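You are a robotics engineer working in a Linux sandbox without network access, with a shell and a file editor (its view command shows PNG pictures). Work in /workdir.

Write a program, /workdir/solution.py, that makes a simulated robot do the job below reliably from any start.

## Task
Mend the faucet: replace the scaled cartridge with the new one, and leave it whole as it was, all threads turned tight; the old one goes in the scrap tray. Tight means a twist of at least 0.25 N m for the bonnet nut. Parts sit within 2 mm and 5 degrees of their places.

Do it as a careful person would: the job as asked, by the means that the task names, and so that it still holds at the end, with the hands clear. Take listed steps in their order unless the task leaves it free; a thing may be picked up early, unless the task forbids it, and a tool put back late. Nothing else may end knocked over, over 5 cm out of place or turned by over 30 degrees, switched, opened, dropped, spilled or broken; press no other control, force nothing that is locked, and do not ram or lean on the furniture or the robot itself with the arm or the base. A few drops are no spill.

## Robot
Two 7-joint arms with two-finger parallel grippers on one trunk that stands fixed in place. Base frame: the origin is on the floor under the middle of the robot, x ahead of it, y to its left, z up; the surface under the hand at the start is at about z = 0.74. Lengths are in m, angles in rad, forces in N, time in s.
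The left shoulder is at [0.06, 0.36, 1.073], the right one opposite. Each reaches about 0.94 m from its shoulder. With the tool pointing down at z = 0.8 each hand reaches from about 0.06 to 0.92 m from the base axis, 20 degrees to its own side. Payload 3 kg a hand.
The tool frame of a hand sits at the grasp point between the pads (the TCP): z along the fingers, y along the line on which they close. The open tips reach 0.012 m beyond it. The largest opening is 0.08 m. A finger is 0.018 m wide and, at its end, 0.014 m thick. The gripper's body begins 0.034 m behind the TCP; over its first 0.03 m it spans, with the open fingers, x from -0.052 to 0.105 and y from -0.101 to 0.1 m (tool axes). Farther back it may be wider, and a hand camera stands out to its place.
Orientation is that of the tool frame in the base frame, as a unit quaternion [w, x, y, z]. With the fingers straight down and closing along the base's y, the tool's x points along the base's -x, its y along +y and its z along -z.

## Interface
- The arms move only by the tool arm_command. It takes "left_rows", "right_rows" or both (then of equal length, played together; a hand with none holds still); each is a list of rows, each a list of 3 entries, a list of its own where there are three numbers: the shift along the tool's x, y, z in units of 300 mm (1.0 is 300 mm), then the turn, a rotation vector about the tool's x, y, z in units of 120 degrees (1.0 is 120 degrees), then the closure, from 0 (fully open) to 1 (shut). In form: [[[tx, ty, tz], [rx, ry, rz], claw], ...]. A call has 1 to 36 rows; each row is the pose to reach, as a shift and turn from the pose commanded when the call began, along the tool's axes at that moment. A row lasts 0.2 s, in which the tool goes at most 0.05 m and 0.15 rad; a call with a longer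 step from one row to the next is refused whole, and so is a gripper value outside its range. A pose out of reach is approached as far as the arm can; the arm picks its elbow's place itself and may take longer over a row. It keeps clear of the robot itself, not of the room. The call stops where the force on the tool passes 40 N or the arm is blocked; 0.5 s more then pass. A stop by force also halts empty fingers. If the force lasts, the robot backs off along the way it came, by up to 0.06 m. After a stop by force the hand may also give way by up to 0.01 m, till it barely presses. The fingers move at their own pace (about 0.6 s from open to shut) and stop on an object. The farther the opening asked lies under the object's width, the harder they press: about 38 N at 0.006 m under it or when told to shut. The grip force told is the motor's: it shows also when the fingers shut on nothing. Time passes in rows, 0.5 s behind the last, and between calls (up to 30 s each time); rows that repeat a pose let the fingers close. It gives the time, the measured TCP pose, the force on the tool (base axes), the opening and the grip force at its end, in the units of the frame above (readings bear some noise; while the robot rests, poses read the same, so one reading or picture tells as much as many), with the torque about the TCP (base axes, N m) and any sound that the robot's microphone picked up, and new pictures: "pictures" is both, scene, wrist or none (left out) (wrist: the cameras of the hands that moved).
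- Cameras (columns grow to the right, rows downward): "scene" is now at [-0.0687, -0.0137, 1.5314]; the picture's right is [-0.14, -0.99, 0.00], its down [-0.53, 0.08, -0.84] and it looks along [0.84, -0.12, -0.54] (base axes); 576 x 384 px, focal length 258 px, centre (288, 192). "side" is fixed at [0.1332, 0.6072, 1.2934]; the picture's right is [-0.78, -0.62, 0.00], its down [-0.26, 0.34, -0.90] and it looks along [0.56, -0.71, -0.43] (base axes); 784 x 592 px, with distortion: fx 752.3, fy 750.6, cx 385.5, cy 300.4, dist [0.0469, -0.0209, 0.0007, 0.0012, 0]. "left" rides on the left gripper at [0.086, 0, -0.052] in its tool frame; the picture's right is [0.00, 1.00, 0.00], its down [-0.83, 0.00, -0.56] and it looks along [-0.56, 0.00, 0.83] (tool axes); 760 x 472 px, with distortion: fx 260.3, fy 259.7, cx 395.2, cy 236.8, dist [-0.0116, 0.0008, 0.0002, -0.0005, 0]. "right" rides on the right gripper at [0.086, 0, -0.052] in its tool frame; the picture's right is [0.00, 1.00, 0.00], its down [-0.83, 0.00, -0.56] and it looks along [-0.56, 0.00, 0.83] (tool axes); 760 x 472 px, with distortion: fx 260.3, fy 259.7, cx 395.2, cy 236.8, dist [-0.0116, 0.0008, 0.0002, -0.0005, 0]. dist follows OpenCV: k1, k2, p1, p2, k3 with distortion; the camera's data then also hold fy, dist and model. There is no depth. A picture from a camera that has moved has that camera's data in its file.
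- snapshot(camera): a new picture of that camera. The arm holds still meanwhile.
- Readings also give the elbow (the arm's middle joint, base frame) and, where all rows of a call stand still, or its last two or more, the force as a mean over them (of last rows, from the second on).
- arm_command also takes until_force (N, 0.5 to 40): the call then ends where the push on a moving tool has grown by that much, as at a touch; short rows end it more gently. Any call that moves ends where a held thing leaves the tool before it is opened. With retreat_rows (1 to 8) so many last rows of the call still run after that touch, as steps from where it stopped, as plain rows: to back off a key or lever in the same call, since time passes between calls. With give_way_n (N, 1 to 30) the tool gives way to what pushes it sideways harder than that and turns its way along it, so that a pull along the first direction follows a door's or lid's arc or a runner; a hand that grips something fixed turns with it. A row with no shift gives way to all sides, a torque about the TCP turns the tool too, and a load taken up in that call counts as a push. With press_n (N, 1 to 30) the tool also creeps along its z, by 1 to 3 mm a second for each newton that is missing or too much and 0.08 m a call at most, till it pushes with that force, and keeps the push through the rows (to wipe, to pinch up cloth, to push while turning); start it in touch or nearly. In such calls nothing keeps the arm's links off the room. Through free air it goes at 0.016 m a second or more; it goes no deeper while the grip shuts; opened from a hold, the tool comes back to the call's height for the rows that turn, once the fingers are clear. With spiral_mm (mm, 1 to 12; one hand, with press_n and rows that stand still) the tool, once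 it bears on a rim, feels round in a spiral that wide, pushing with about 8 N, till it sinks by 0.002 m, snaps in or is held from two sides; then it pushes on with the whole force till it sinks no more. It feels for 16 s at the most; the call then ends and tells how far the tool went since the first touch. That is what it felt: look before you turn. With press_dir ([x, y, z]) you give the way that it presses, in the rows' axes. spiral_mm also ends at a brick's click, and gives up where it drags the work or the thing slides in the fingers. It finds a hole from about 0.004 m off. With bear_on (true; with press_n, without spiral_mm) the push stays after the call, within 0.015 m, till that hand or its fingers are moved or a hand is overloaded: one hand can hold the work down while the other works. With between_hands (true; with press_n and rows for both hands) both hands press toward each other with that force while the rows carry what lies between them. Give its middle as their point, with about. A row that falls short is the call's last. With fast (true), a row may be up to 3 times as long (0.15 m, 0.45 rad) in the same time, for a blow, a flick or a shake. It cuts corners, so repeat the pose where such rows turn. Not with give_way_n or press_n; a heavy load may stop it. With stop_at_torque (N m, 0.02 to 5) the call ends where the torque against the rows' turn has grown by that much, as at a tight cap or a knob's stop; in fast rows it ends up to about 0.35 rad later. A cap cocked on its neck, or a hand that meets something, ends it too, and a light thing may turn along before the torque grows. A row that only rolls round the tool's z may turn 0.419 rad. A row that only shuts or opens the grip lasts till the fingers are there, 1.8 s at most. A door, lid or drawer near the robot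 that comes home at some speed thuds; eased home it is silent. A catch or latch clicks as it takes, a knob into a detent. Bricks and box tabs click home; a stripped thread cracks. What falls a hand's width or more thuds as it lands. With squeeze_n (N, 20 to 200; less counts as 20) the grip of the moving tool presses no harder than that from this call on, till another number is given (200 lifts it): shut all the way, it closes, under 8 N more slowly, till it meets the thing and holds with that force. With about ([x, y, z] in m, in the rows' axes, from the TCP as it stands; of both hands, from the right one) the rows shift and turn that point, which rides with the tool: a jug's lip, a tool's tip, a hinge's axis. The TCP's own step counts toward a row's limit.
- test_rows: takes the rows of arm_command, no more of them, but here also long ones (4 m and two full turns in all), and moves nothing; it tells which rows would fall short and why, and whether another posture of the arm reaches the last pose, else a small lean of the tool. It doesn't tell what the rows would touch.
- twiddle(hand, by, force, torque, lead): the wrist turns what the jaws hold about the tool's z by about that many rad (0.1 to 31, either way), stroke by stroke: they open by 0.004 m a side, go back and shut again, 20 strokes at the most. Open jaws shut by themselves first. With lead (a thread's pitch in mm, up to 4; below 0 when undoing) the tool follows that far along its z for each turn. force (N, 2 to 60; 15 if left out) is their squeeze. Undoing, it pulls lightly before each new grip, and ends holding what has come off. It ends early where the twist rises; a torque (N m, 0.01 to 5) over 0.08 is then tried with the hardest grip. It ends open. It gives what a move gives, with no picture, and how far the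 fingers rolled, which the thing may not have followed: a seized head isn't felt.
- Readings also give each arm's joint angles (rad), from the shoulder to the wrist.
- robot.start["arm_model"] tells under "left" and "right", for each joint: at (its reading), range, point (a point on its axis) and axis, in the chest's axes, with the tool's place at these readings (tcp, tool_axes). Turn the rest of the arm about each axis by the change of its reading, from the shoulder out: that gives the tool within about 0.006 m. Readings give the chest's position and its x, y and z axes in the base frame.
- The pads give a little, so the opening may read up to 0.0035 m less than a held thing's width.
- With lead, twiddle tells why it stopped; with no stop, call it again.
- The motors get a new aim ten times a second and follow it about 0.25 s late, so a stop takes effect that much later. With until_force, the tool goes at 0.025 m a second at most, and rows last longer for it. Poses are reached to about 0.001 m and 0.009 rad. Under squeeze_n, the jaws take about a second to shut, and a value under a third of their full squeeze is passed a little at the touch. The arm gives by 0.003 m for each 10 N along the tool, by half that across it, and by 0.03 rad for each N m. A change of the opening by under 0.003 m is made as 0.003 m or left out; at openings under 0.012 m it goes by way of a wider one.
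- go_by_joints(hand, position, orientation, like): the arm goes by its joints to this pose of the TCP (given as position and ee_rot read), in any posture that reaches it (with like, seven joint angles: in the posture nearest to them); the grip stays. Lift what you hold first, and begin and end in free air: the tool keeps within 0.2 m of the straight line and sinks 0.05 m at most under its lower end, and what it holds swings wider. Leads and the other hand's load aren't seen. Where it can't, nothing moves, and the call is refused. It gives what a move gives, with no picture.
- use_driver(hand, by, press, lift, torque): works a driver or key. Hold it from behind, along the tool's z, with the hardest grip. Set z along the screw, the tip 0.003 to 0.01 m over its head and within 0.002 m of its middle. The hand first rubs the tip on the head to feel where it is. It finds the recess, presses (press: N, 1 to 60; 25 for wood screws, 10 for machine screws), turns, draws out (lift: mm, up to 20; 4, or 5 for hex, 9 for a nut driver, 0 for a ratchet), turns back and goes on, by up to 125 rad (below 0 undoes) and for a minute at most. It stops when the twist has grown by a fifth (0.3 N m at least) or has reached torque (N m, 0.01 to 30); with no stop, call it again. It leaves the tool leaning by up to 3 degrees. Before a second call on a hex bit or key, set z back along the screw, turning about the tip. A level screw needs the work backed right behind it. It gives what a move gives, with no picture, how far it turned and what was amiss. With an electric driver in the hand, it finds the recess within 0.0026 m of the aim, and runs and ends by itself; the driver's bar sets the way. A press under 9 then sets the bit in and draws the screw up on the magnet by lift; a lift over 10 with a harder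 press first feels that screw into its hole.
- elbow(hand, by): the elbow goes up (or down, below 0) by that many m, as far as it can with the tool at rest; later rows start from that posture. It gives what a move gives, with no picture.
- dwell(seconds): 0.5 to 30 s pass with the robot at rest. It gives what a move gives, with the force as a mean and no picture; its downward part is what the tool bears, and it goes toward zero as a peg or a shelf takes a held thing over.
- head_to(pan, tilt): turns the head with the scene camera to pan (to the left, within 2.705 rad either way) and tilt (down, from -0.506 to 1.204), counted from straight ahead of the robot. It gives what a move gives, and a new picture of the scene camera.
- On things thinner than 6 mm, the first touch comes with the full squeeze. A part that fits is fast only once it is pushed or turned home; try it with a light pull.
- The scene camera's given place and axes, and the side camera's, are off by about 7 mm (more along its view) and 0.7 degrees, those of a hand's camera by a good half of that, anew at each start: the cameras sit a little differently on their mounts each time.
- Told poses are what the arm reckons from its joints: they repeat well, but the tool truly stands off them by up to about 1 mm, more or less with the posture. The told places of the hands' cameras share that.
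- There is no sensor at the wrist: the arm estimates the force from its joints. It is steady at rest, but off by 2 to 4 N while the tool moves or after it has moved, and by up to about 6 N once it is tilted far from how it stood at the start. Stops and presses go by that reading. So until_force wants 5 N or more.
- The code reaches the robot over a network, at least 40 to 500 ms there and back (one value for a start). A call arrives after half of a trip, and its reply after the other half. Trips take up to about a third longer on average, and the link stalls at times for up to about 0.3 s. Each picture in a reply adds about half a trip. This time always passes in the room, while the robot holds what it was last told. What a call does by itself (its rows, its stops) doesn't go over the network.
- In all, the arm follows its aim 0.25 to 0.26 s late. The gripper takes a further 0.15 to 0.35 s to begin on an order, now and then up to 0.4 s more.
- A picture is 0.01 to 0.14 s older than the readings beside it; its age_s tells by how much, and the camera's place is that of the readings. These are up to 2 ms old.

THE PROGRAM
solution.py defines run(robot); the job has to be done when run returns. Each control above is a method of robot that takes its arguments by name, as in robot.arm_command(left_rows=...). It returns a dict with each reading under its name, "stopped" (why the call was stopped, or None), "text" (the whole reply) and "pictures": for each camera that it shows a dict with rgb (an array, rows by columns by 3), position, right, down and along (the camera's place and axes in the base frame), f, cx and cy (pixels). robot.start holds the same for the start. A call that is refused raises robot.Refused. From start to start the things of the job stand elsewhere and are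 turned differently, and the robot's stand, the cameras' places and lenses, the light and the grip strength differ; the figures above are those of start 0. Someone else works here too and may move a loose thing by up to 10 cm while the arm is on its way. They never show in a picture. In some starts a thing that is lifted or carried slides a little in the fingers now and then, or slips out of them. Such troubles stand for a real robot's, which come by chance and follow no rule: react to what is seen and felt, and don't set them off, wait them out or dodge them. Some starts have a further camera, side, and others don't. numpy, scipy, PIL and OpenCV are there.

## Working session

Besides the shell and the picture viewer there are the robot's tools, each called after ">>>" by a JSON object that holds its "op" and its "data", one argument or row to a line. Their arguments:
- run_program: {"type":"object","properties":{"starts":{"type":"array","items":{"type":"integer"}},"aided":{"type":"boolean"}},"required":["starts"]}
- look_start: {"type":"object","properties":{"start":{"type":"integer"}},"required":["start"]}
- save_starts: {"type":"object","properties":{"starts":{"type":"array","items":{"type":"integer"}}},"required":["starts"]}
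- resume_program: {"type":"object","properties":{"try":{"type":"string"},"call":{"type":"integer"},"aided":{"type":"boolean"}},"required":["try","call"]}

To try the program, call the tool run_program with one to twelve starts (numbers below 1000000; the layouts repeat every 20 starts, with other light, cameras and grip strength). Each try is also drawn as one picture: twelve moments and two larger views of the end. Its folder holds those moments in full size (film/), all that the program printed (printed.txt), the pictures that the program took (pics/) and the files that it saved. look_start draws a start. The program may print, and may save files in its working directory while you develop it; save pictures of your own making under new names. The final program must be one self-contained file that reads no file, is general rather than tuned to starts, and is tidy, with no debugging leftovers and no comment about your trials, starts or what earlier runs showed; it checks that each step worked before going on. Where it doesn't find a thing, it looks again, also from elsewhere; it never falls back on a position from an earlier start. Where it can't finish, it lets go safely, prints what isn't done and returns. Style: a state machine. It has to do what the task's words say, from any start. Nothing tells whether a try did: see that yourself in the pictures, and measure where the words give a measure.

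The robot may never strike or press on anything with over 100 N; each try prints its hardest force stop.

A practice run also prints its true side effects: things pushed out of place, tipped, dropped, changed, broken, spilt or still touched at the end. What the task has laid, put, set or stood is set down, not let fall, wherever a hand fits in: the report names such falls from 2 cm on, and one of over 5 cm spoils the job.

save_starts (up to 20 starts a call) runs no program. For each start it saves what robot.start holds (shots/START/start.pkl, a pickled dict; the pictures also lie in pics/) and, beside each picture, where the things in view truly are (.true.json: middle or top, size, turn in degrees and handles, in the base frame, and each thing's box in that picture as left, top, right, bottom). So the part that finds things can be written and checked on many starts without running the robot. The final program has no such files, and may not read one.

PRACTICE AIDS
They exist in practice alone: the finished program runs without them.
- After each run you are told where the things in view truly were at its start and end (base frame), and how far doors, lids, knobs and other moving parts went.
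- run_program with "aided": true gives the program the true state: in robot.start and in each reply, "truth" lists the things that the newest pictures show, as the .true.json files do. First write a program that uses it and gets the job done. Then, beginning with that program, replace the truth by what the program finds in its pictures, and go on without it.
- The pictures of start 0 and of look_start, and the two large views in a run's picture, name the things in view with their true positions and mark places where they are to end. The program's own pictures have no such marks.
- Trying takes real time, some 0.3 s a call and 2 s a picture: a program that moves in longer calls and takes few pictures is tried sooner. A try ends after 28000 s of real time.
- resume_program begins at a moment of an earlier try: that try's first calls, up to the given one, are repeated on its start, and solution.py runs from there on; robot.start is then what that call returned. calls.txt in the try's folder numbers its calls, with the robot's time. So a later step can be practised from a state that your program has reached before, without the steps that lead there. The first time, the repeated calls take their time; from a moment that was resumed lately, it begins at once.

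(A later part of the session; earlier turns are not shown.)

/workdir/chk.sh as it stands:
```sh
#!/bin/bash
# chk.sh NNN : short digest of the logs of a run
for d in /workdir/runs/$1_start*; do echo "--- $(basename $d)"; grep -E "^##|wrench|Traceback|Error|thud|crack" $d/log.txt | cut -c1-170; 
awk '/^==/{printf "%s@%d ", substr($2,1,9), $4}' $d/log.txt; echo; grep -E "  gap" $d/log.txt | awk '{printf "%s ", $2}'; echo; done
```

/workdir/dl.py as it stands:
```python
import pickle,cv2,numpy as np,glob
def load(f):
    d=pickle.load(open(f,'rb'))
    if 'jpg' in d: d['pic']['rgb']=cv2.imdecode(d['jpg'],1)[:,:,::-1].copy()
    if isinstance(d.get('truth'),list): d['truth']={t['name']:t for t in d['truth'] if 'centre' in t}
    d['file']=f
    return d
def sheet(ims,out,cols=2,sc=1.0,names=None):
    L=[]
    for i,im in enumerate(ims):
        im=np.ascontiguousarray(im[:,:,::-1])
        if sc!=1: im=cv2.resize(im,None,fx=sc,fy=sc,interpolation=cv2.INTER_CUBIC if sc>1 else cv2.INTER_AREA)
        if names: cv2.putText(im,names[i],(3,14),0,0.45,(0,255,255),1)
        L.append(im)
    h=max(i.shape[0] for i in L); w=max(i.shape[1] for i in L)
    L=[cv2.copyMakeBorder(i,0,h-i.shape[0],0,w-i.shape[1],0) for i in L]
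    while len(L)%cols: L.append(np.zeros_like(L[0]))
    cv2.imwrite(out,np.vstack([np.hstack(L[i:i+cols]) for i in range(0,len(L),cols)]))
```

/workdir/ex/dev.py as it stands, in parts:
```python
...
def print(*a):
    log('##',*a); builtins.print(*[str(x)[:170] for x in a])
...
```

>>> {"op": "run_program", "data": {
  "starts": [0,3,18,16],
  "aided": true
}}

```text
start 0: the program ran to its end; ended at 580 s after 372 calls; force stops 0; side effects: none; picture: runs/027_start0/film.png
truly, at the start (base frame, m): new cartridge middle [0.633, -0.238, 0.785], turned -165.0 degrees; trim dome middle [0.632, -0.099, 0.852], turned -90.0 degrees; faucet handle middle [0.632, -0.073, 0.891], turned -90.0 degrees; scrap tray top [0.707, 0.223, 0.744], turned -83.0 degrees; scrap tray middle [0.707, 0.223, 0.755], turned -83.0 degrees; faucet parts board middle [0.64, -0.328, 0.746], turned -97.0 degrees; old faucet middle [0.632, -0.05, 0.797], turned -90.0 degrees
truly, at the end (base frame, m): new cartridge middle [0.631, -0.099, 0.858], turned -89.0 degrees; trim dome middle [0.632, -0.099, 0.852], turned -105.0 degrees; faucet handle middle [0.632, -0.073, 0.891], turned -89.0 degrees; scaled cartridge middle [0.704, 0.223, 0.777], turned -90.0 degrees; scrap tray top [0.707, 0.223, 0.744], turned -83.0 degrees; faucet parts board middle [0.64, -0.328, 0.746], turned -97.0 degrees
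Trying to unscrew the bonnet nut: the right hand lost what it held
The faucet is mended.
[t 580 calls 372 pics 86 cpu 34]

start 3: the program ran to its end; ended at 387 s after 278 calls; force stops 0; side effects: none; picture: runs/027_start3/film.png
truly, at the start (base frame, m): new cartridge middle [0.716, -0.126, 0.759], turned -170.0 degrees; trim dome middle [0.632, -0.049, 0.852], turned -90.0 degrees; faucet handle middle [0.632, -0.023, 0.891], turned -90.0 degrees; scrap tray top [0.677, 0.289, 0.744], turned -76.0 degrees; scrap tray middle [0.677, 0.289, 0.755], turned -76.0 degrees; old faucet middle [0.632, 0.0, 0.797], turned -90.0 degrees; faucet parts board middle [0.663, -0.304, 0.746], turned -80.0 degrees
truly, at the end (base frame, m): new cartridge middle [0.482, 0.11, 0.759], turned -90.0 degrees; bonnet nut middle [0.405, 0.029, 0.753], turned -70.0 degrees; trim dome middle [0.442, -0.148, 0.759], turned -91.0 degrees; faucet handle middle [0.502, -0.035, 0.756], turned -150.0 degrees; scaled cartridge middle [0.677, 0.287, 0.777], turned -90.0 degrees; scrap tray top [0.677, 0.289, 0.744], turned -76.0 degrees; faucet parts board middle [0.663, -0.304, 0.746], turned -80.0 degrees; scrap tray middle [0.677, 0.289, 0.755], turned -76.0 degrees
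Trying to put the new cartridge in: the new cartridge is not between the fingers
Trying to put the new cartridge in: the new cartridge is not between the fingers
Trying to put the new cartridge in: the new cartridge is not between the fingers
Trying to put the new cartridge in: the new cartridge is not between the fingers
Trying to put the new cartridge in: the new cartridge is not between the fingers
Not done: put the new cartridge in; screw the bonnet nut tight; press the trim dome on; press the handle on; check the work.
[t 387 calls 278 pics 58 cpu 28]

start 18: the program ran to its end; ended at 11578 s after 46144 calls; force stops 0; side effects: none; picture: runs/027_start18/film.png
truly, at the start (base frame, m): new cartridge middle [0.854, -0.384, 0.768], turned 89.0 degrees; trim dome middle [0.682, -0.099, 0.852], turned -90.0 degrees; faucet handle middle [0.682, -0.073, 0.891], turned -90.0 degrees; scrap tray top [0.704, 0.237, 0.744], turned -105.0 degrees; faucet parts board middle [0.683, -0.375, 0.746], turned -79.0 degrees; scrap tray middle [0.704, 0.237, 0.755], turned -105.0 degrees; old faucet middle [0.682, -0.05, 0.797], turned -90.0 degrees
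truly, at the end (base frame, m): new cartridge middle [0.531, 0.122, 0.756], turned -60.0 degrees; bonnet nut middle [0.492, 0.0, 0.753], turned -105.0 degrees; trim dome middle [0.444, -0.147, 0.759], turned -97.0 degrees; faucet handle middle [0.556, -0.089, 0.756], turned -151.0 degrees; scaled cartridge middle [0.708, 0.24, 0.777], turned -90.0 degrees; scrap tray top [0.704, 0.237, 0.744], turned -105.0 degrees; old faucet middle [0.682, -0.05, 0.797], turned -90.0 degrees; faucet parts board middle [0.683, -0.375, 0.746], turned -79.0 degrees; scrap tray middle [0.704, 0.237, 0.755], turned -105.0 degrees
Trying to pull the trim dome off: the right hand lost what it held
Trying to put the new cartridge in: row 1 steps farther than a row can; nothing moved
Trying to put the new cartridge in: there is no way to take the new cartridge
Trying to put the new cartridge in: there is no way to take the new cartridge
Trying to put the new cartridge in: there is no way to take the new cartridge
Trying to put the new cartridge in: there is no way to take the new cartridge
Trying to let go: the right arm fell short
Not done: put the new cartridge in; screw the bonnet nut tight; press the trim dome on; press the handle on; check the work.
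[t 11578 calls 46143 pics 51 cpu 292]

start 16: the program ran to its end; ended at 657 s after 398 calls; force stops 0; side effects: none; picture: runs/027_start16/film.png
truly, at the start (base frame, m): new cartridge middle [0.591, -0.142, 0.785], turned -138.0 degrees; trim dome middle [0.632, 0.051, 0.852], turned -90.0 degrees; faucet handle middle [0.632, 0.077, 0.891], turned -90.0 degrees; scrap tray top [0.707, 0.386, 0.744], turned -51.0 degrees; faucet parts board middle [0.664, -0.197, 0.746], turned -98.0 degrees; old faucet middle [0.632, 0.1, 0.797], turned -90.0 degrees
truly, at the end (base frame, m): new cartridge middle [0.631, 0.051, 0.858], turned -90.0 degrees; trim dome middle [0.632, 0.051, 0.852], turned -108.0 degrees; faucet handle middle [0.632, 0.077, 0.891], turned -89.0 degrees; scaled cartridge middle [0.706, 0.384, 0.777], turned -90.0 degrees; scrap tray top [0.707, 0.386, 0.744], turned -51.0 degrees; scrap tray middle [0.707, 0.386, 0.755], turned -51.0 degrees
Trying to pull the trim dome off: the right hand lost what it held
Trying to put the scaled cartridge in the scrap tray: the left hand lost what it held
The faucet is mended.
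[t 657 calls 398 pics 83 cpu 30]
```

```bash
cd /workdir; ./chk.sh 027 | cut -c1-200; awk '/== SEAT_NEW/{f=1} f' runs/027_start3/log.txt | head -62 | cut -c1-200
```

```text
--- 027_start0
   c131 t216 r n12  p[0.4026, -0.1797, 0.9188] j7 -0.157 w 0.038 F[-0.3, 1.2, 1.6] Tz 0.05 thud stopped in row 12 (right hand): the held thing left the tool; the commande
## Trying to unscrew the bonnet nut: the right hand lost what it held
  wrench 0.89 grip 38.9
## The faucet is mended.
SURVEY@0 PULL_HAND@22 PULL_DOME@56 UNSCREW_N@90 RECOVER@215 UNSCREW_N@221 SCRAP_OLD@275 SEAT_NEW@313 SCREW_NUT@347 PRESS_DOM@492 PRESS_HAN@532 INSPECT@566 
29.6 1.3 18.7 6.4 36.7 2.9 21.7 3.1 
--- 027_start16
## Trying to pull the trim dome off: the right hand lost what it held
## Trying to put the scaled cartridge in the scrap tray: the left hand lost what it held
  wrench 0.08 grip 35.7
  wrench 0.17 grip 35.7
  wrench 1.34 grip 35.7
## The faucet is mended.
SURVEY@0 PULL_HAND@24 PULL_DOME@62 RECOVER@78 PULL_DOME@83 UNSCREW_N@116 SCRAP_OLD@263 RECOVER@290 SCRAP_OLD@295 SEAT_NEW@332 SCREW_NUT@370 PRESS_DOM@559 PRESS_HAN@601 INSPECT@642 
28.8 22.5 1.9 19.4 6.5 36.1 2.4 22.1 1.4 
--- 027_start18
   c54 t100 r n8  p[0.4314, -0.1406, 0.9195] j7 -0.037 w 0.0 F[1.7, -0.8, 2.2] Tz 0.09 thud stopped in row 8 (right hand): the held thing left the tool; the commanded 
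## Trying to pull the trim dome off: the right hand lost what it held
## Trying to put the new cartridge in: row 1 steps farther than a row can; nothing moved
## Trying to put the new cartridge in: there is no way to take the new cartridge
## Trying to put the new cartridge in: there is no way to take the new cartridge
## Trying to put the new cartridge in: there is no way to take the new cartridge
## Trying to put the new cartridge in: there is no way to take the new cartridge
## Trying to let go: the right arm fell short
## Not done: put the new cartridge in; screw the bonnet nut tight; press the trim dome on; press the handle on; check the work.
SURVEY@0 PULL_HAND@39 PULL_DOME@77 RECOVER@100 PULL_DOME@106 UNSCREW_N@117 SCRAP_OLD@266 SEAT_NEW@311 RECOVER@406 SEAT_NEW@427 RECOVER@427 SEAT_NEW@427 RECOVER@427 SEAT_NEW@427 RECOVER@427 SEAT_NEW@42

--- 027_start3
## Trying to put the new cartridge in: the new cartridge is not between the fingers
## Trying to put the new cartridge in: the new cartridge is not between the fingers
## Trying to put the new cartridge in: the new cartridge is not between the fingers
## Trying to put the new cartridge in: the new cartridge is not between the fingers
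## Trying to put the new cartridge in: the new cartridge is not between the fingers
## Not done: put the new cartridge in; screw the bonnet nut tight; press the trim dome on; press the handle on; check the work.
SURVEY@0 PULL_HAND@46 PULL_DOME@81 UNSCREW_N@114 SCRAP_OLD@251 SEAT_NEW@292 RECOVER@339 SEAT_NEW@342 RECOVER@349 SEAT_NEW@352 RECOVER@358 SEAT_NEW@362 RECOVER@368 SEAT_NEW@371 GIVE_UP@378 

== SEAT_NEW t 292.9
  plan right new cartridge None 0.2s
  plan right new cartridge None 0.2s
  plan left new cartridge None 0.0s
  plan right new cartridge ('[497.1 111.2 760.3] yaw -0 tilt 34', np.float64(0.059)) 0.1s
  plan right new cartridge None 0.2s
  plan right new cartridge ('[486.9 108.5 760.3] yaw -30 tilt 34', np.float64(0.059)) 0.2s
  plan right new cartridge None 0.1s
  plan right new cartridge ('[484.9 106.5 759.8] yaw 120 tilt 52', np.float64(0.059)) 0.1s
  plan right new cartridge ('[447.6 151.2 760.3] yaw -0 tilt 34', np.float64(0.059)) 0.2s
  plan right new cartridge ('[446.9 154.0 760.3] yaw 30 tilt 34', np.float64(0.059)) 0.1s
  plan right new cartridge ('[446.9 148.5 760.3] yaw -30 tilt 34', np.float64(0.059)) 0.1s
  plan right new cartridge ('[721.2 -150.0 759.5] yaw -80 tilt 0', np.float64(0.059)) 0.0s
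   c193 t296 l n1  p[0.6787, 0.2876, 0.879] j7 0.168 w 0.0798 F[-0.4, -2.0, 0.1] Tz -0.16  
   c194 t299 l n10  p[0.4586, 0.4192, 1.08] j7 -0.15 w 0.0798 F[0.6, -1.1, -0.8] Tz -0.17  
   c195 t302 r n13  p[0.7216, -0.1504, 0.8792] j7 1.806 w 0.0796 F[-2.4, 0.6, 1.3] Tz 0.0  
   c196 t305 r n14 {'until_force': 12} p[0.7211, -0.1507, 0.8096] j7 1.815 w 0.0796 F[-0.5, 1.0, 1.7] Tz 0.06  
   c197 pic 43 right 
  refine new cartridge r 0.76 [721.5 -155.3 759.9] yaw 15 tilt 90 ERR mid [-0.4 2.7 1.2] tilt 90 true 90
  plan right new cartridge ('[720.3 -148.6 760.0] yaw -80 tilt 0', np.float64(0.059)) 0.0s
   c198 t307 r n2  p[0.7211, -0.1506, 0.8096] j7 1.81 w 0.0585 F[-1.0, 0.6, 0.7] Tz 0.03  
   c199 t308 r n3 {'until_force': 12} p[0.7206, -0.148, 0.7947] j7 1.827 w 0.0585 F[-1.8, -0.6, 1.0] Tz 0.01  
   c200 t310 r n7 {'until_force': 12} p[0.7198, -0.1489, 0.7605] j7 1.829 w 0.0585 F[-1.0, 1.5, 1.7] Tz 0.01  
   c201 pic 44 right 
  refine new cartridge r 0.67 [721.6 -155.1 760.0] yaw 58 tilt 89 ERR mid [-0.4 2.8 1.5] tilt 89 true 90
   c202 t312 r n2  p[0.7198, -0.149, 0.7605] j7 1.829 w 0.0335 F[-1.1, 1.4, 1.8] Tz 0.01  
   c203 t314 r n6 {'until_force': 12} p[0.7196, -0.1491, 0.7849] j7 1.824 w 0.0335 F[-1.1, -0.3, -1.2] Tz -0.05  
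   c204 pic 45 right 
  held new cartridge m 0.70 [-7.4 0.0 0.3] lean 89.6 shift [-1.1 0.0 -0.2] rot 0 ERR mid [-0.4 2.0 1.9] tilt 89 true 90
   c205 t316 r n4  p[0.7198, -0.1489, 0.8996] j7 1.794 w 0.0335 F[-0.3, 1.8, 0.6] Tz 0.0  
   c206 t318 r n11  p[0.508, 0.1105, 0.8992] j7 1.072 w 0.0335 F[-0.7, 0.9, 0.2] Tz 0.04  
   c207 t324 r n23 {'until_force': 12} p[0.5068, 0.1108, 0.7845] j7 1.127 w 0.0335 F[1.0, 0.5, 1.5] Tz -0.07  
   c208 pic 46 right 
  held new cartridge m 0.73 [-7.6 0.0 0.3] lean 89.8 shift [-0.1 0.0 0.0] rot 0 ERR mid [-0.4 0.8 1.5] tilt 90 true 91
   c209 t325 r n1 {'until_force': 12} p[0.5068, 0.111, 0.7806] j7 1.129 w 0.0335 F[0.6, 0.6, 1.2] Tz -0.05  
   c210 t327 r n13 {'until_force': 6} p[0.5067, 0.1108, 0.7607] j7 1.152 w 0.0335 F[0.0, -0.2, 1.3] Tz 0.01  stopped in row 10 (right hand): the force on the tool changed by as much as
   c211 pic 47 right 
  held new cartridge m 0.73 [-7.4 0.0 0.2] lean 89.5 shift [0.1 0.0 -0.0] rot 0 ERR mid [-0.6 1.0 1.5] tilt 90 true 90
   c212 t329 r n2  p[0.5067, 0.1108, 0.7607] j7 1.152 w 0.0575 F[-0.1, -0.3, 1.0] Tz 0.01  
   c213 t330 r n4  p[0.5072, 0.1107, 0.81] j7 1.121 w 0.0575 F[-0.3, 0.8, 0.9] Tz -0.03  
   c214 t332 r n2  p[0.507, 0.1109, 0.8102] j7 1.114 w 0.0796 F[-0.4, 0.5, 1.0] Tz -0.03  
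   c215 pic 48 right 
  refine new cartridge r 0.80 [513.6 111.1 759.8] yaw -100 tilt 90 ERR mid [-0.9 1.2 1.0] tilt 90 true 90
  plan right new cartridge None 0.3s
  plan right new cartridge ('[486.6 111.2 762.9] yaw -0 tilt 34', np.float64(0.059)) 0.2s
   c218 t334 r n5  p[0.4866, 0.1113, 0.8136] j7 2.025 w 0.0796 F[-0.2, 0.6, 1.2] Tz -0.13  
   c219 pic 49 right 
  refine new cartridge r 0.84 [513.5 111.0 759.6] yaw -98 tilt 90 ERR mid [-1.0 1.1 0.7] tilt 90 true 90
  plan right new cartridge ('[486.5 111.0 762.7] yaw -0 tilt 34', np.float64(0.059)) 0.2s
   c222 t336 r n2  p[0.4863, 0.111, 0.8134] j7 2.021 w 0.0595 F[0.4, 0.7, 1.4] Tz -0.18  
   c223 t337 r n4 {'until_force': 12} p[0.4863, 0.1115, 0.7973] j7 2.068 w 0.0595 F[0.1, 0.7, 1.0] Tz -0.15  
   c224 t339 r n7 {'until_force': 12} p[0.4868, 0.1101, 0.7629] j7 2.08 w 0.0595 F[-1.4, 2.0, 1.1] Tz -0.18  
   c225 pic 50 right 
  refine new cartridge r 0.35 [513.6 111.0 759.5] yaw 140 tilt 89 ERR mid [-0.9 1.1 0.9] tilt 89 true 90
## Trying to put the new cartridge in: the new cartridge is not between the fingers
== RECOVER t 339.4
   c226 t342 r n2  p[0.4866, 0.1102, 0.7629] j7 2.08 w 0.0796 F[-1.5, 2.1, 1.0] Tz -0.18  
   c227 t343 r n4  p[0.4865, 0.1105, 0.8134] j7 1.965 w 0.0796 F[-1.0, 0.4, 0.2] Tz -0.32  
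== SEAT_NEW t 342.9
  plan right new cartridge None 0.3s
  plan right new cartridge ('[486.5 111.0 762.7] yaw -0 tilt 34', np.float64(0.059)) 0.2s
   c230 t344 r n1  p[0.4867, 0.1107, 0.8121] j7 1.969 w 0.0796 F[-0.4, 0.4, 0.8] Tz -0.28  
```

```bash
cd /workdir && awk '/== SEAT_NEW/{f=1} f' runs/027_start18/log.txt | grep -v "NOT REACHED" | uniq | head -60 | cut -c1-200; grep -c "NOT REACHED" runs/027_start18/log.txt; grep "NOT REACHED" runs/027_start18/log.txt | head -5; tail -8 runs/027_start18/log.txt | cut -c1-250
```

```text
== SEAT_NEW t 311.1
  plan right new cartridge None 0.1s
  plan left new cartridge None 0.0s
  plan right new cartridge ('[587.3 80.7 760.5] yaw -0 tilt 34', np.float64(0.059)) 0.1s
  plan right new cartridge None 0.2s
  plan right new cartridge ('[577.1 77.9 760.5] yaw -30 tilt 34', np.float64(0.059)) 0.1s
  plan right new cartridge None 0.1s
  plan right new cartridge None 0.3s
  plan right new cartridge ('[417.8 -259.3 760.5] yaw -0 tilt 34', np.float64(0.059)) 0.1s
  plan right new cartridge ('[417.1 -256.6 760.5] yaw 30 tilt 34', np.float64(0.059)) 0.1s
  plan right new cartridge None 0.3s
  plan right new cartridge ('[415.1 -254.6 760.5] yaw 60 tilt 34', np.float64(0.059)) 0.1s
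  plan right new cartridge ('[419.8 -272.3 760.5] yaw -60 tilt 34', np.float64(0.059)) 0.2s
  plan right new cartridge ('[840.7 -387.8 763.6] yaw 14 tilt 17', np.float64(0.059)) 0.0s
   c199 t322 l n1  p[0.7107, 0.2398, 0.8792] j7 0.227 w 0.08 F[-0.4, 0.4, 1.7] Tz -0.07  
   c200 t326 l n11  p[0.4617, 0.4206, 1.0797] j7 -0.134 w 0.08 F[-0.2, -2.1, 1.7] Tz 0.02  
   c201 t330 r n13  p[0.8409, -0.3879, 0.8792] j7 -0.38 w 0.08 F[0.5, -0.3, 1.7] Tz 0.01  
   c202 t333 r n14 {'until_force': 12} p[0.8406, -0.3882, 0.8136] j7 -0.398 w 0.08 F[0.6, -0.1, 2.5] Tz 0.15  
   c203 pic 40 right 
  refine new cartridge r 0.75 [825.7 -391.7 754.4] yaw 89 tilt 67 ERR mid [0.6 -0.3 -0.8] tilt 67 true 66
  plan right new cartridge ('[841.3 -387.7 763.4] yaw 14 tilt 17', np.float64(0.059)) 0.0s
   c206 t336 r n2  p[0.8403, -0.3881, 0.8126] j7 -0.398 w 0.0591 F[1.0, 0.4, 2.8] Tz 0.11  
   c207 t338 r n3 {'until_force': 12} p[0.841, -0.3878, 0.7992] j7 -0.408 w 0.0591 F[0.5, -0.1, 1.6] Tz 0.1  
   c208 t340 r n8 {'until_force': 12} p[0.8417, -0.3879, 0.7624] j7 -0.414 w 0.0591 F[0.5, 0.5, 1.9] Tz 0.3  
   c209 pic 41 right 
  refine new cartridge r 0.77 [825.1 -391.8 754.9] yaw 89 tilt 67 ERR mid [0.1 -0.5 -0.3] tilt 67 true 66
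   c210 t342 r n1 {'until_force': 12} p[0.8413, -0.3878, 0.7636] j7 -0.414 w 0.0591 F[0.7, 0.4, 1.2] Tz 0.18  
   c211 t344 r n2  p[0.8403, -0.3873, 0.764] j7 -0.407 w 0.0334 F[1.0, -0.5, 1.8] Tz 0.19  
   c212 t346 r n6 {'until_force': 12} p[0.8408, -0.3871, 0.7888] j7 -0.401 w 0.0334 F[-0.2, -1.8, 1.3] Tz 0.02  
   c213 pic 42 right 
  held new cartridge m 0.79 [17.3 0.0 4.7] lean -83.1 shift [-0.5 0.0 0.6] rot 1 ERR mid [0.1 0.1 0.6] tilt 66 true 66
   c215 t348 r n3  p[0.8401, -0.3869, 0.8789] j7 -0.382 w 0.0334 F[0.9, -1.6, 0.3] Tz 0.16  
   c216 t352 r n18  p[0.4192, -0.2733, 0.8781] j7 -1.67 w 0.0334 F[1.8, -0.2, 1.5] Tz 0.06  
   c217 t357 r n19 {'until_force': 12} p[0.4197, -0.2727, 0.7832] j7 -1.052 w 0.0334 F[1.2, 1.0, 1.7] Tz 0.28  
   c218 pic 43 right 
  held new cartridge m 0.85 [17.3 -0.0 4.7] lean -83.3 shift [0.1 -0.0 -0.0] rot 0 ERR mid [-2.1 -0.7 -0.5] tilt 90 true 90
   c219 t358 r n1 {'until_force': 12} p[0.4201, -0.2727, 0.7791] j7 -1.026 w 0.0334 F[1.6, 1.4, 1.5] Tz 0.24  
   c220 t361 r n13 {'until_force': 6} p[0.4198, -0.2728, 0.7608] j7 -0.916 w 0.0334 F[2.0, -1.7, 0.7] Tz 0.29  stopped in row 10 (right hand): the force on the tool changed by as much as
   c221 pic 44 right 
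  held new cartridge m 0.82 [17.2 -0.0 4.8] lean -83.3 shift [-0.1 0.0 0.1] rot 0 ERR mid [-1.9 -0.9 0.1] tilt 90 true 90
   c222 t363 r n2  p[0.42, -0.2727, 0.7607] j7 -0.918 w 0.0575 F[2.2, -1.9, 1.1] Tz 0.28  
   c223 t365 r n4  p[0.4199, -0.273, 0.8102] j7 -1.248 w 0.0575 F[1.6, 0.0, 0.4] Tz 0.02  
   c224 t366 r n2  p[0.4203, -0.2727, 0.8103] j7 -1.272 w 0.08 F[1.7, 0.1, 0.4] Tz 0.03  
   c225 pic 45 right 
  refine new cartridge r 0.80 [426.5 -290.5 756.6] yaw -149 tilt 91 ERR mid [-1.7 -1.3 -1.0] tilt 91 true 90
  plan right new cartridge None 0.3s
  plan right new cartridge ('[413.0 -267.1 760.5] yaw -60 tilt 34', np.float64(0.059)) 0.2s
   c228 t372 r n18  p[0.4152, -0.2692, 0.8107] j7 -0.476 w 0.08 F[2.0, -0.1, 0.7] Tz 0.17  
   c229 t376 r n12  p[0.4136, -0.2666, 0.811] j7 -0.45 w 0.08 F[2.0, -0.2, 1.1] Tz 0.12  
   c230 pic 46 right 
  refine new cartridge r 0.77 [427.7 -291.0 756.9] yaw 30 tilt 90 ERR mid [-0.5 -1.9 -0.2] tilt 90 true 90
  plan right new cartridge ('[414.3 -267.6 760.5] yaw -60 tilt 34', np.float64(0.059)) 0.3s
   c263 t386 r n2  p[0.4135, -0.267, 0.811] j7 -0.45 w 0.0591 F[2.2, 0.0, 0.8] Tz 0.09  
   c264 t387 r n4 {'until_force': 12} p[0.4143, -0.2673, 0.7952] j7 -0.41 w 0.0591 F[1.7, -1.6, 3.1] Tz 0.36  
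   c265 t390 r n7 {'until_force': 12} p[0.4146, -0.2676, 0.7605] j7 -0.321 w 0.0591 F[2.3, -1.3, 2.9] Tz 0.26  
   c266 pic 47 right 
  refine new cartridge r 0.66 [427.5 -290.9 757.0] yaw 30 tilt 90 ERR mid [-0.6 -1.7 0.1] tilt 90 true 90
   c267 t391 r n1 {'until_force': 12} p[0.4145, -0.2676, 0.7605] j7 -0.321 w 0.0591 F[2.3, -1.4, 3.0] Tz 0.25  
   c268 t393 r n2  p[0.4143, -0.2677, 0.7603] j7 -0.323 w 0.0338 F[2.0, -0.8, 3.0] Tz 0.16  
   c269 t394 r n6 {'until_force': 12} p[0.4145, -0.2677, 0.7854] j7 -0.375 w 0.0338 F[2.1, -0.6, -0.1] Tz 0.04  
45602
  NOT REACHED [570.6 83.7 757.1] yaw 120 tilt 56
  NOT REACHED [530.6 123.7 757.1] yaw 120 tilt 56
  NOT REACHED [570.5 83.8 766.5] yaw 120 tilt 56
  NOT REACHED [530.5 123.8 766.5] yaw 120 tilt 56
  NOT REACHED [575.1 75.9 760.1] yaw 120 tilt 52
## Trying to put the new cartridge in: there is no way to take the new cartridge
== GIVE_UP t 427.3
   c46140 t11574 r n2  p[0.5376, 0.1225, 0.8791] j7 -1.878 w 0.0798 F[1.0, -0.1, 0.3] Tz 0.41  
   c46141 t11576 r n17  p[0.5054, -0.0923, 0.9565] j7 -2.618 w 0.0798 F[0.4, 0.6, 0.1] Tz 0.37  
   c46142 t11577 r n11  p[0.5033, -0.1022, 0.9588] j7 -2.635 w 0.0798 F[0.3, 0.8, -0.4] Tz 0.42  
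## Trying to let go: the right arm fell short
   c46143 t11578 l n1  p[0.4601, 0.4207, 1.0799] j7 -0.134 w 0.08 F[0.2, -0.9, 0.0] Tz 0.21  
## Not done: put the new cartridge in; screw the bonnet nut tight; press the trim dome on; press the handle on; check the work.
```

```bash
cd /workdir
awk '/c269 t394/{f=1} f' runs/027_start18/log.txt | grep -v "NOT REACHED" | uniq | head -40 | cut -c1-200; python3 - <<'EOF'
from dl import *
import glob
for f in sorted(glob.glob('runs/027_start18/*.pkl'))[38:]:
    d=load(f); s=d['state']; print(f[-18:],s['right_position'],s['right_joint angles'],s['right_elbow'])
s=pickle.load(open('shots/0/start.pkl','rb'))
for j in s['arm_model']['right']['joints'] if 'joints' in s['arm_model']['right'] else [s['arm_model']['right']]: print(j)
print({k:v for k,v in s['arm_model']['right'].items() if k!='joints'})
EOF
```

```text
   c269 t394 r n6 {'until_force': 12} p[0.4145, -0.2677, 0.7854] j7 -0.375 w 0.0338 F[2.1, -0.6, -0.1] Tz 0.04  
   c270 pic 48 right 
  held new cartridge m 0.72 [-20.4 0.0 18.0] lean 55.8 shift [-0.3 0.0 0.2] rot 0 ERR mid [-0.1 -2.5 0.1] tilt 90 true 90
   c299 t403 r n3  p[0.4134, -0.2673, 0.8799] j7 -1.089 w 0.0338 F[1.6, -0.8, -0.1] Tz 0.04  
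   c300 t406 r n22  p[0.426, -0.3069, 0.8782] j7 -2.604 w 0.0338 F[0.3, -0.4, 0.8] Tz 0.19  
## Trying to put the new cartridge in: row 1 steps farther than a row can; nothing moved
== RECOVER t 406.5
   c301 t408 r n4  p[0.4261, -0.3068, 0.8782] j7 -2.602 w 0.0338 F[0.3, -0.3, 0.9] Tz 0.19  
   c305 t410 r n1  p[0.426, -0.3069, 0.8791] j7 -2.604 w 0.0338 F[0.1, -0.4, 0.7] Tz 0.15  
   c306 t413 r n13  p[0.5369, 0.1237, 0.8779] j7 -1.916 w 0.0338 F[1.5, -1.9, 0.8] Tz 0.2  
   c307 t418 r n19 {'until_force': 12} p[0.5368, 0.1236, 0.785] j7 -1.597 w 0.0338 F[2.0, -0.5, 2.3] Tz 0.32  
   c308 pic 49 right 
  held new cartridge m 0.69 [-20.5 -0.0 18.1] lean 55.8 shift [-0.0 -0.0 0.1] rot 0 ERR mid [0.9 -1.7 -0.0] tilt 90 true 90
   c309 t419 r n1 {'until_force': 12} p[0.5376, 0.1231, 0.7804] j7 -1.581 w 0.0338 F[2.0, -1.2, 2.2] Tz 0.4  
   c310 t422 r n13 {'until_force': 6} p[0.5371, 0.1233, 0.7601] j7 -1.508 w 0.0338 F[1.3, -2.3, 3.2] Tz 0.38  stopped in row 11 (right hand): the force on the tool changed by as much as
   c311 pic 50 right 
  held new cartridge m 0.60 [-20.5 -0.0 17.9] lean 56.0 shift [-0.1 0.0 -0.1] rot 0 ERR mid [1.2 -1.9 0.9] tilt 90 true 90
   c312 t424 r n2  p[0.5371, 0.1233, 0.7601] j7 -1.508 w 0.058 F[1.3, -2.4, 3.5] Tz 0.4  
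   c313 t426 r n4  p[0.5363, 0.1236, 0.8098] j7 -1.662 w 0.058 F[0.8, -0.7, 2.3] Tz 0.17  
   c314 t427 r n2  p[0.5374, 0.1231, 0.8107] j7 -1.663 w 0.0798 F[0.7, -0.4, 2.3] Tz 0.11  
   c315 pic 51 right 
  refine new cartridge r 0.77 [560.5 136.6 756.2] yaw 120 tilt 90 ERR mid [1.4 -1.7 0.2] tilt 90 true 90
== SEAT_NEW t 427.3
  plan right new cartridge None 0.2s
  plan right new cartridge None 1.5s
  plan left new cartridge None 1.1s
  plan right new cartridge None 1.7s
  plan right new cartridge None 1.8s
  plan right new cartridge None 0.3s
  plan right new cartridge None 1.7s
  plan right new cartridge None 1.1s
  plan right new cartridge None 1.9s
  plan right new cartridge None 1.7s
  plan right new cartridge None 1.1s
  plan right new cartridge None 0.3s
  plan right new cartridge None 1.6s
  plan right new cartridge None 1.5s
  plan right new cartridge None 1.7s
  plan right new cartridge None 1.5s
  plan right new cartridge None 1.7s
/039_scrap_old.pkl [0.4632, -0.4201, 1.081] [-0.063, -0.433, -0.079, 2.489, -0.037, 1.091, -0.122] [0.002, -0.363, 1.3941]
8/040_seat_new.pkl [0.8406, -0.3882, 0.8136] [-0.066, 0.939, 0.03, 1.395, 0.127, 0.525, -0.398] [0.363, -0.3778, 1.1931]
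8/041_seat_new.pkl [0.8417, -0.3879, 0.7624] [-0.072, 1.052, 0.038, 1.33, 0.126, 0.478, -0.414] [0.375, -0.3792, 1.1581]
8/042_seat_new.pkl [0.8408, -0.3871, 0.7888] [-0.068, 0.991, 0.035, 1.367, 0.126, 0.501, -0.401] [0.3691, -0.378, 1.1768]
8/043_seat_new.pkl [0.4197, -0.2727, 0.7832] [-0.087, 0.255, 0.19, 2.723, -0.956, 0.197, -1.052] [0.2189, -0.3579, 1.3578]
8/044_seat_new.pkl [0.4198, -0.2728, 0.7608] [-0.019, 0.344, 0.103, 2.672, -1.11, 0.159, -0.916] [0.2439, -0.3551, 1.343]
8/045_seat_new.pkl [0.4203, -0.2727, 0.8103] [-0.176, 0.145, 0.323, 2.777, -0.696, 0.243, -1.272] [0.1859, -0.356, 1.374]
8/046_seat_new.pkl [0.4136, -0.2666, 0.811] [0.991, 0.585, -0.246, 2.361, 2.227, -0.572, -0.45] [0.2089, -0.1687, 1.292]
8/047_seat_new.pkl [0.4146, -0.2676, 0.7605] [1.033, 0.737, -0.264, 2.325, 2.171, -0.478, -0.321] [0.217, -0.138, 1.254]
8/048_seat_new.pkl [0.4145, -0.2677, 0.7854] [0.995, 0.66, -0.239, 2.346, 2.185, -0.532, -0.375] [0.2159, -0.1549, 1.274]
18/049_recover.pkl [0.5368, 0.1236, 0.785] [0.911, 0.904, 0.096, 1.564, 1.916, -0.333, -1.597] [0.2369, -0.119, 1.204]
18/050_recover.pkl [0.5371, 0.1233, 0.7601] [1.002, 0.948, -0.016, 1.566, 1.895, -0.258, -1.508] [0.2249, -0.1039, 1.19]
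18/051_recover.pkl [0.5374, 0.1231, 0.8107] [0.812, 0.862, 0.218, 1.574, 1.904, -0.4, -1.663] [0.2478, -0.1361, 1.218]
{'at': [-0.00017, -0.35116, 0.08412, 2.23716, 0.02985, 1.25489, 0.06981], 'range': [[-2.86234, 2.86234], [-1.72788, 1.72788], [-2.86234, 2.86234], [0.10472, 3.03687], [-2.86234, 2.86234], [-0.57596, 3.12414], [-3.64774, 2.07694]], 'point': [[0.06, -0.36, 0.0], [0.06, -0.36, 0.0], [-0.0487, -0.36, 0.2967], [0.0285, -0.3531, 0.325], [0.418, -0.3235, 0.284], [0.418, -0.3235, 0.284], [0.5058, -0.3174, 0.177]], 'axis': [[0.0, 0.0, 1.0], [0.0002, 1.0, 0.0], [-0.344, 0.0001, 0.939], [-0.0787, 0.9965, -0.0289], [0.9482, 0.0659, -0.3109], [-0.0695, 0.9976, -0.0005], [-0.0002, -0.0005, -1.0]], 'slides': [False, False, False, False, False, False, False], 'tcp': [0.5057, -0.3175, 0.077], 'tool_axes': [[-1.0, 0.0003, 0.0002], [0.0003, 1.0, -0.0005], [-0.0002, -0.0005, -1.0]]}
{'at': [-0.00017, -0.35116, 0.08412, 2.23716, 0.02985, 1.25489, 0.06981], 'range': [[-2.86234, 2.86234], [-1.72788, 1.72788], [-2.86234, 2.86234], [0.10472, 3.03687], [-2.86234, 2.86234], [-0.57596, 3.12414], [-3.64774, 2.07694]], 'point': [[0.06, -0.36, 0.0], [0.06, -0.36, 0.0], [-0.0487, -0.36, 0.2967], [0.0285, -0.3531, 0.325], [0.418, -0.3235, 0.284], [0.418, -0.3235, 0.284], [0.5058, -0.3174, 0.177]], 'axis': [[0.0, 0.0, 1.0], [0.0002, 1.0, 0.0], [-0.344, 0.0001, 0.939], [-0.0787, 0.9965, -0.0289], [0.9482, 0.0659, -0.3109], [-0.0695, 0.9976, -0.0005], [-0.0002, -0.0005, -1.0]], 'slides': [False, False, False, False, False, False, False], 'tcp': [0.5057, -0.3175, 0.077], 'tool_axes': [[-1.0, 0.0003, 0.0002], [0.0003, 1.0, -0.0005], [-0.0002, -0.0005, -1.0]]}
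```

View /workdir/runs/027_start18/film.png

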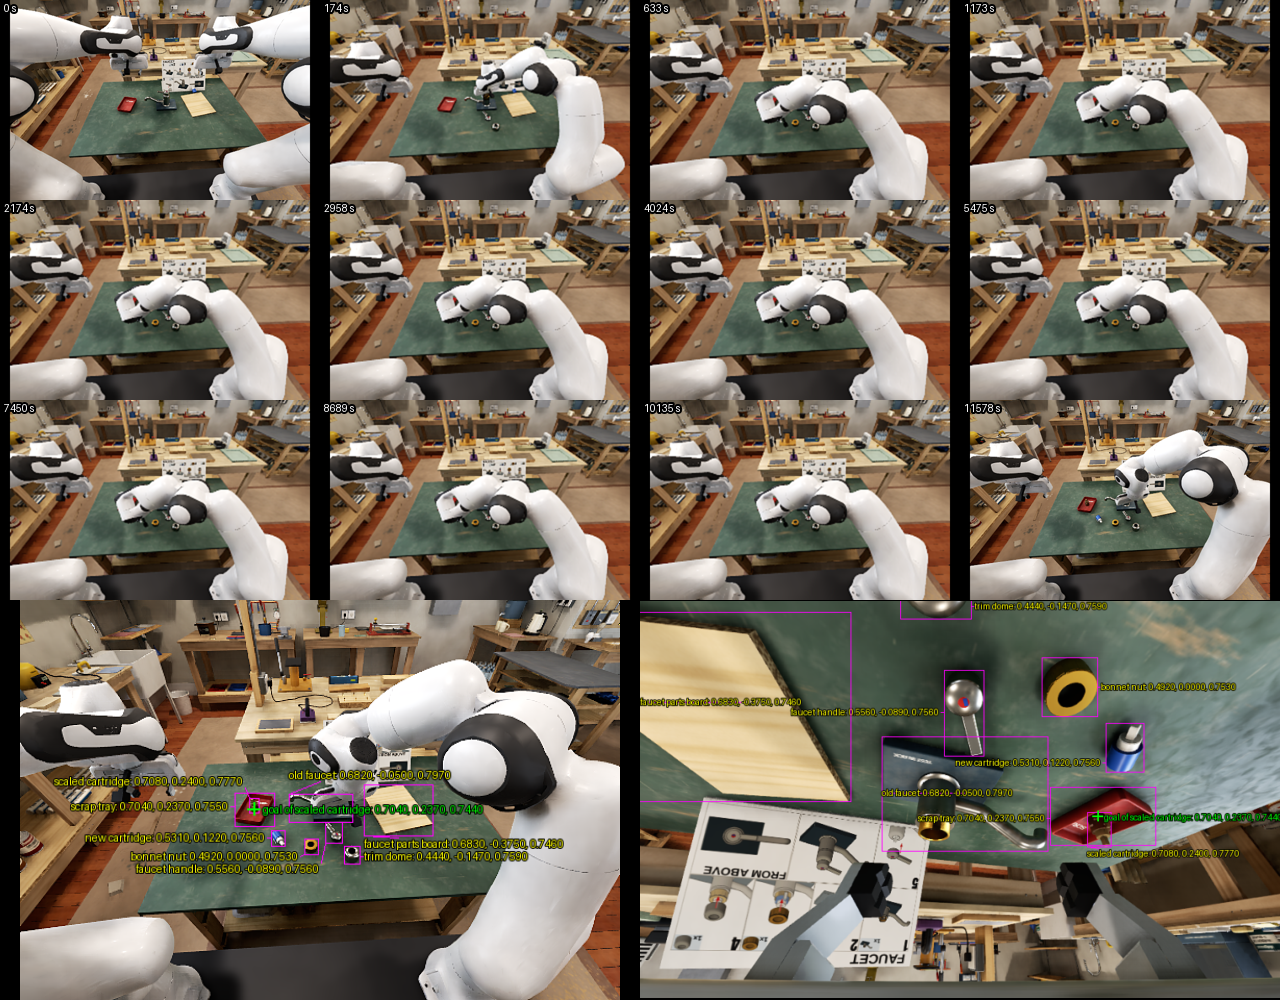

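```bash
cd /workdir && python3 - <<'EOF'
from dl import *
import glob
fs=[glob.glob(f'runs/027_start3/{k:03d}_*.pkl')[0] for k in (44,49,50)]+[glob.glob('runs/027_start18/047_*.pkl')[0]]
ds=[load(f) for f in fs]
sheet([d['pic']['rgb'][::-1,::-1] for d in ds],'/tmp/a.png',2,0.9,[f[-30:] for f in fs])
for d in ds: print(d['state']['right_joint angles'])
EOF
```

```text
[0.148, 0.894, 0.187, 1.566, -0.223, 0.703, 1.829]
[0.866, 0.597, -0.012, 1.986, -1.29, 0.454, 2.025]
[1.086, 0.735, -0.262, 1.936, -1.227, 0.316, 2.08]
[1.033, 0.737, -0.264, 2.325, 2.171, -0.478, -0.321]
```

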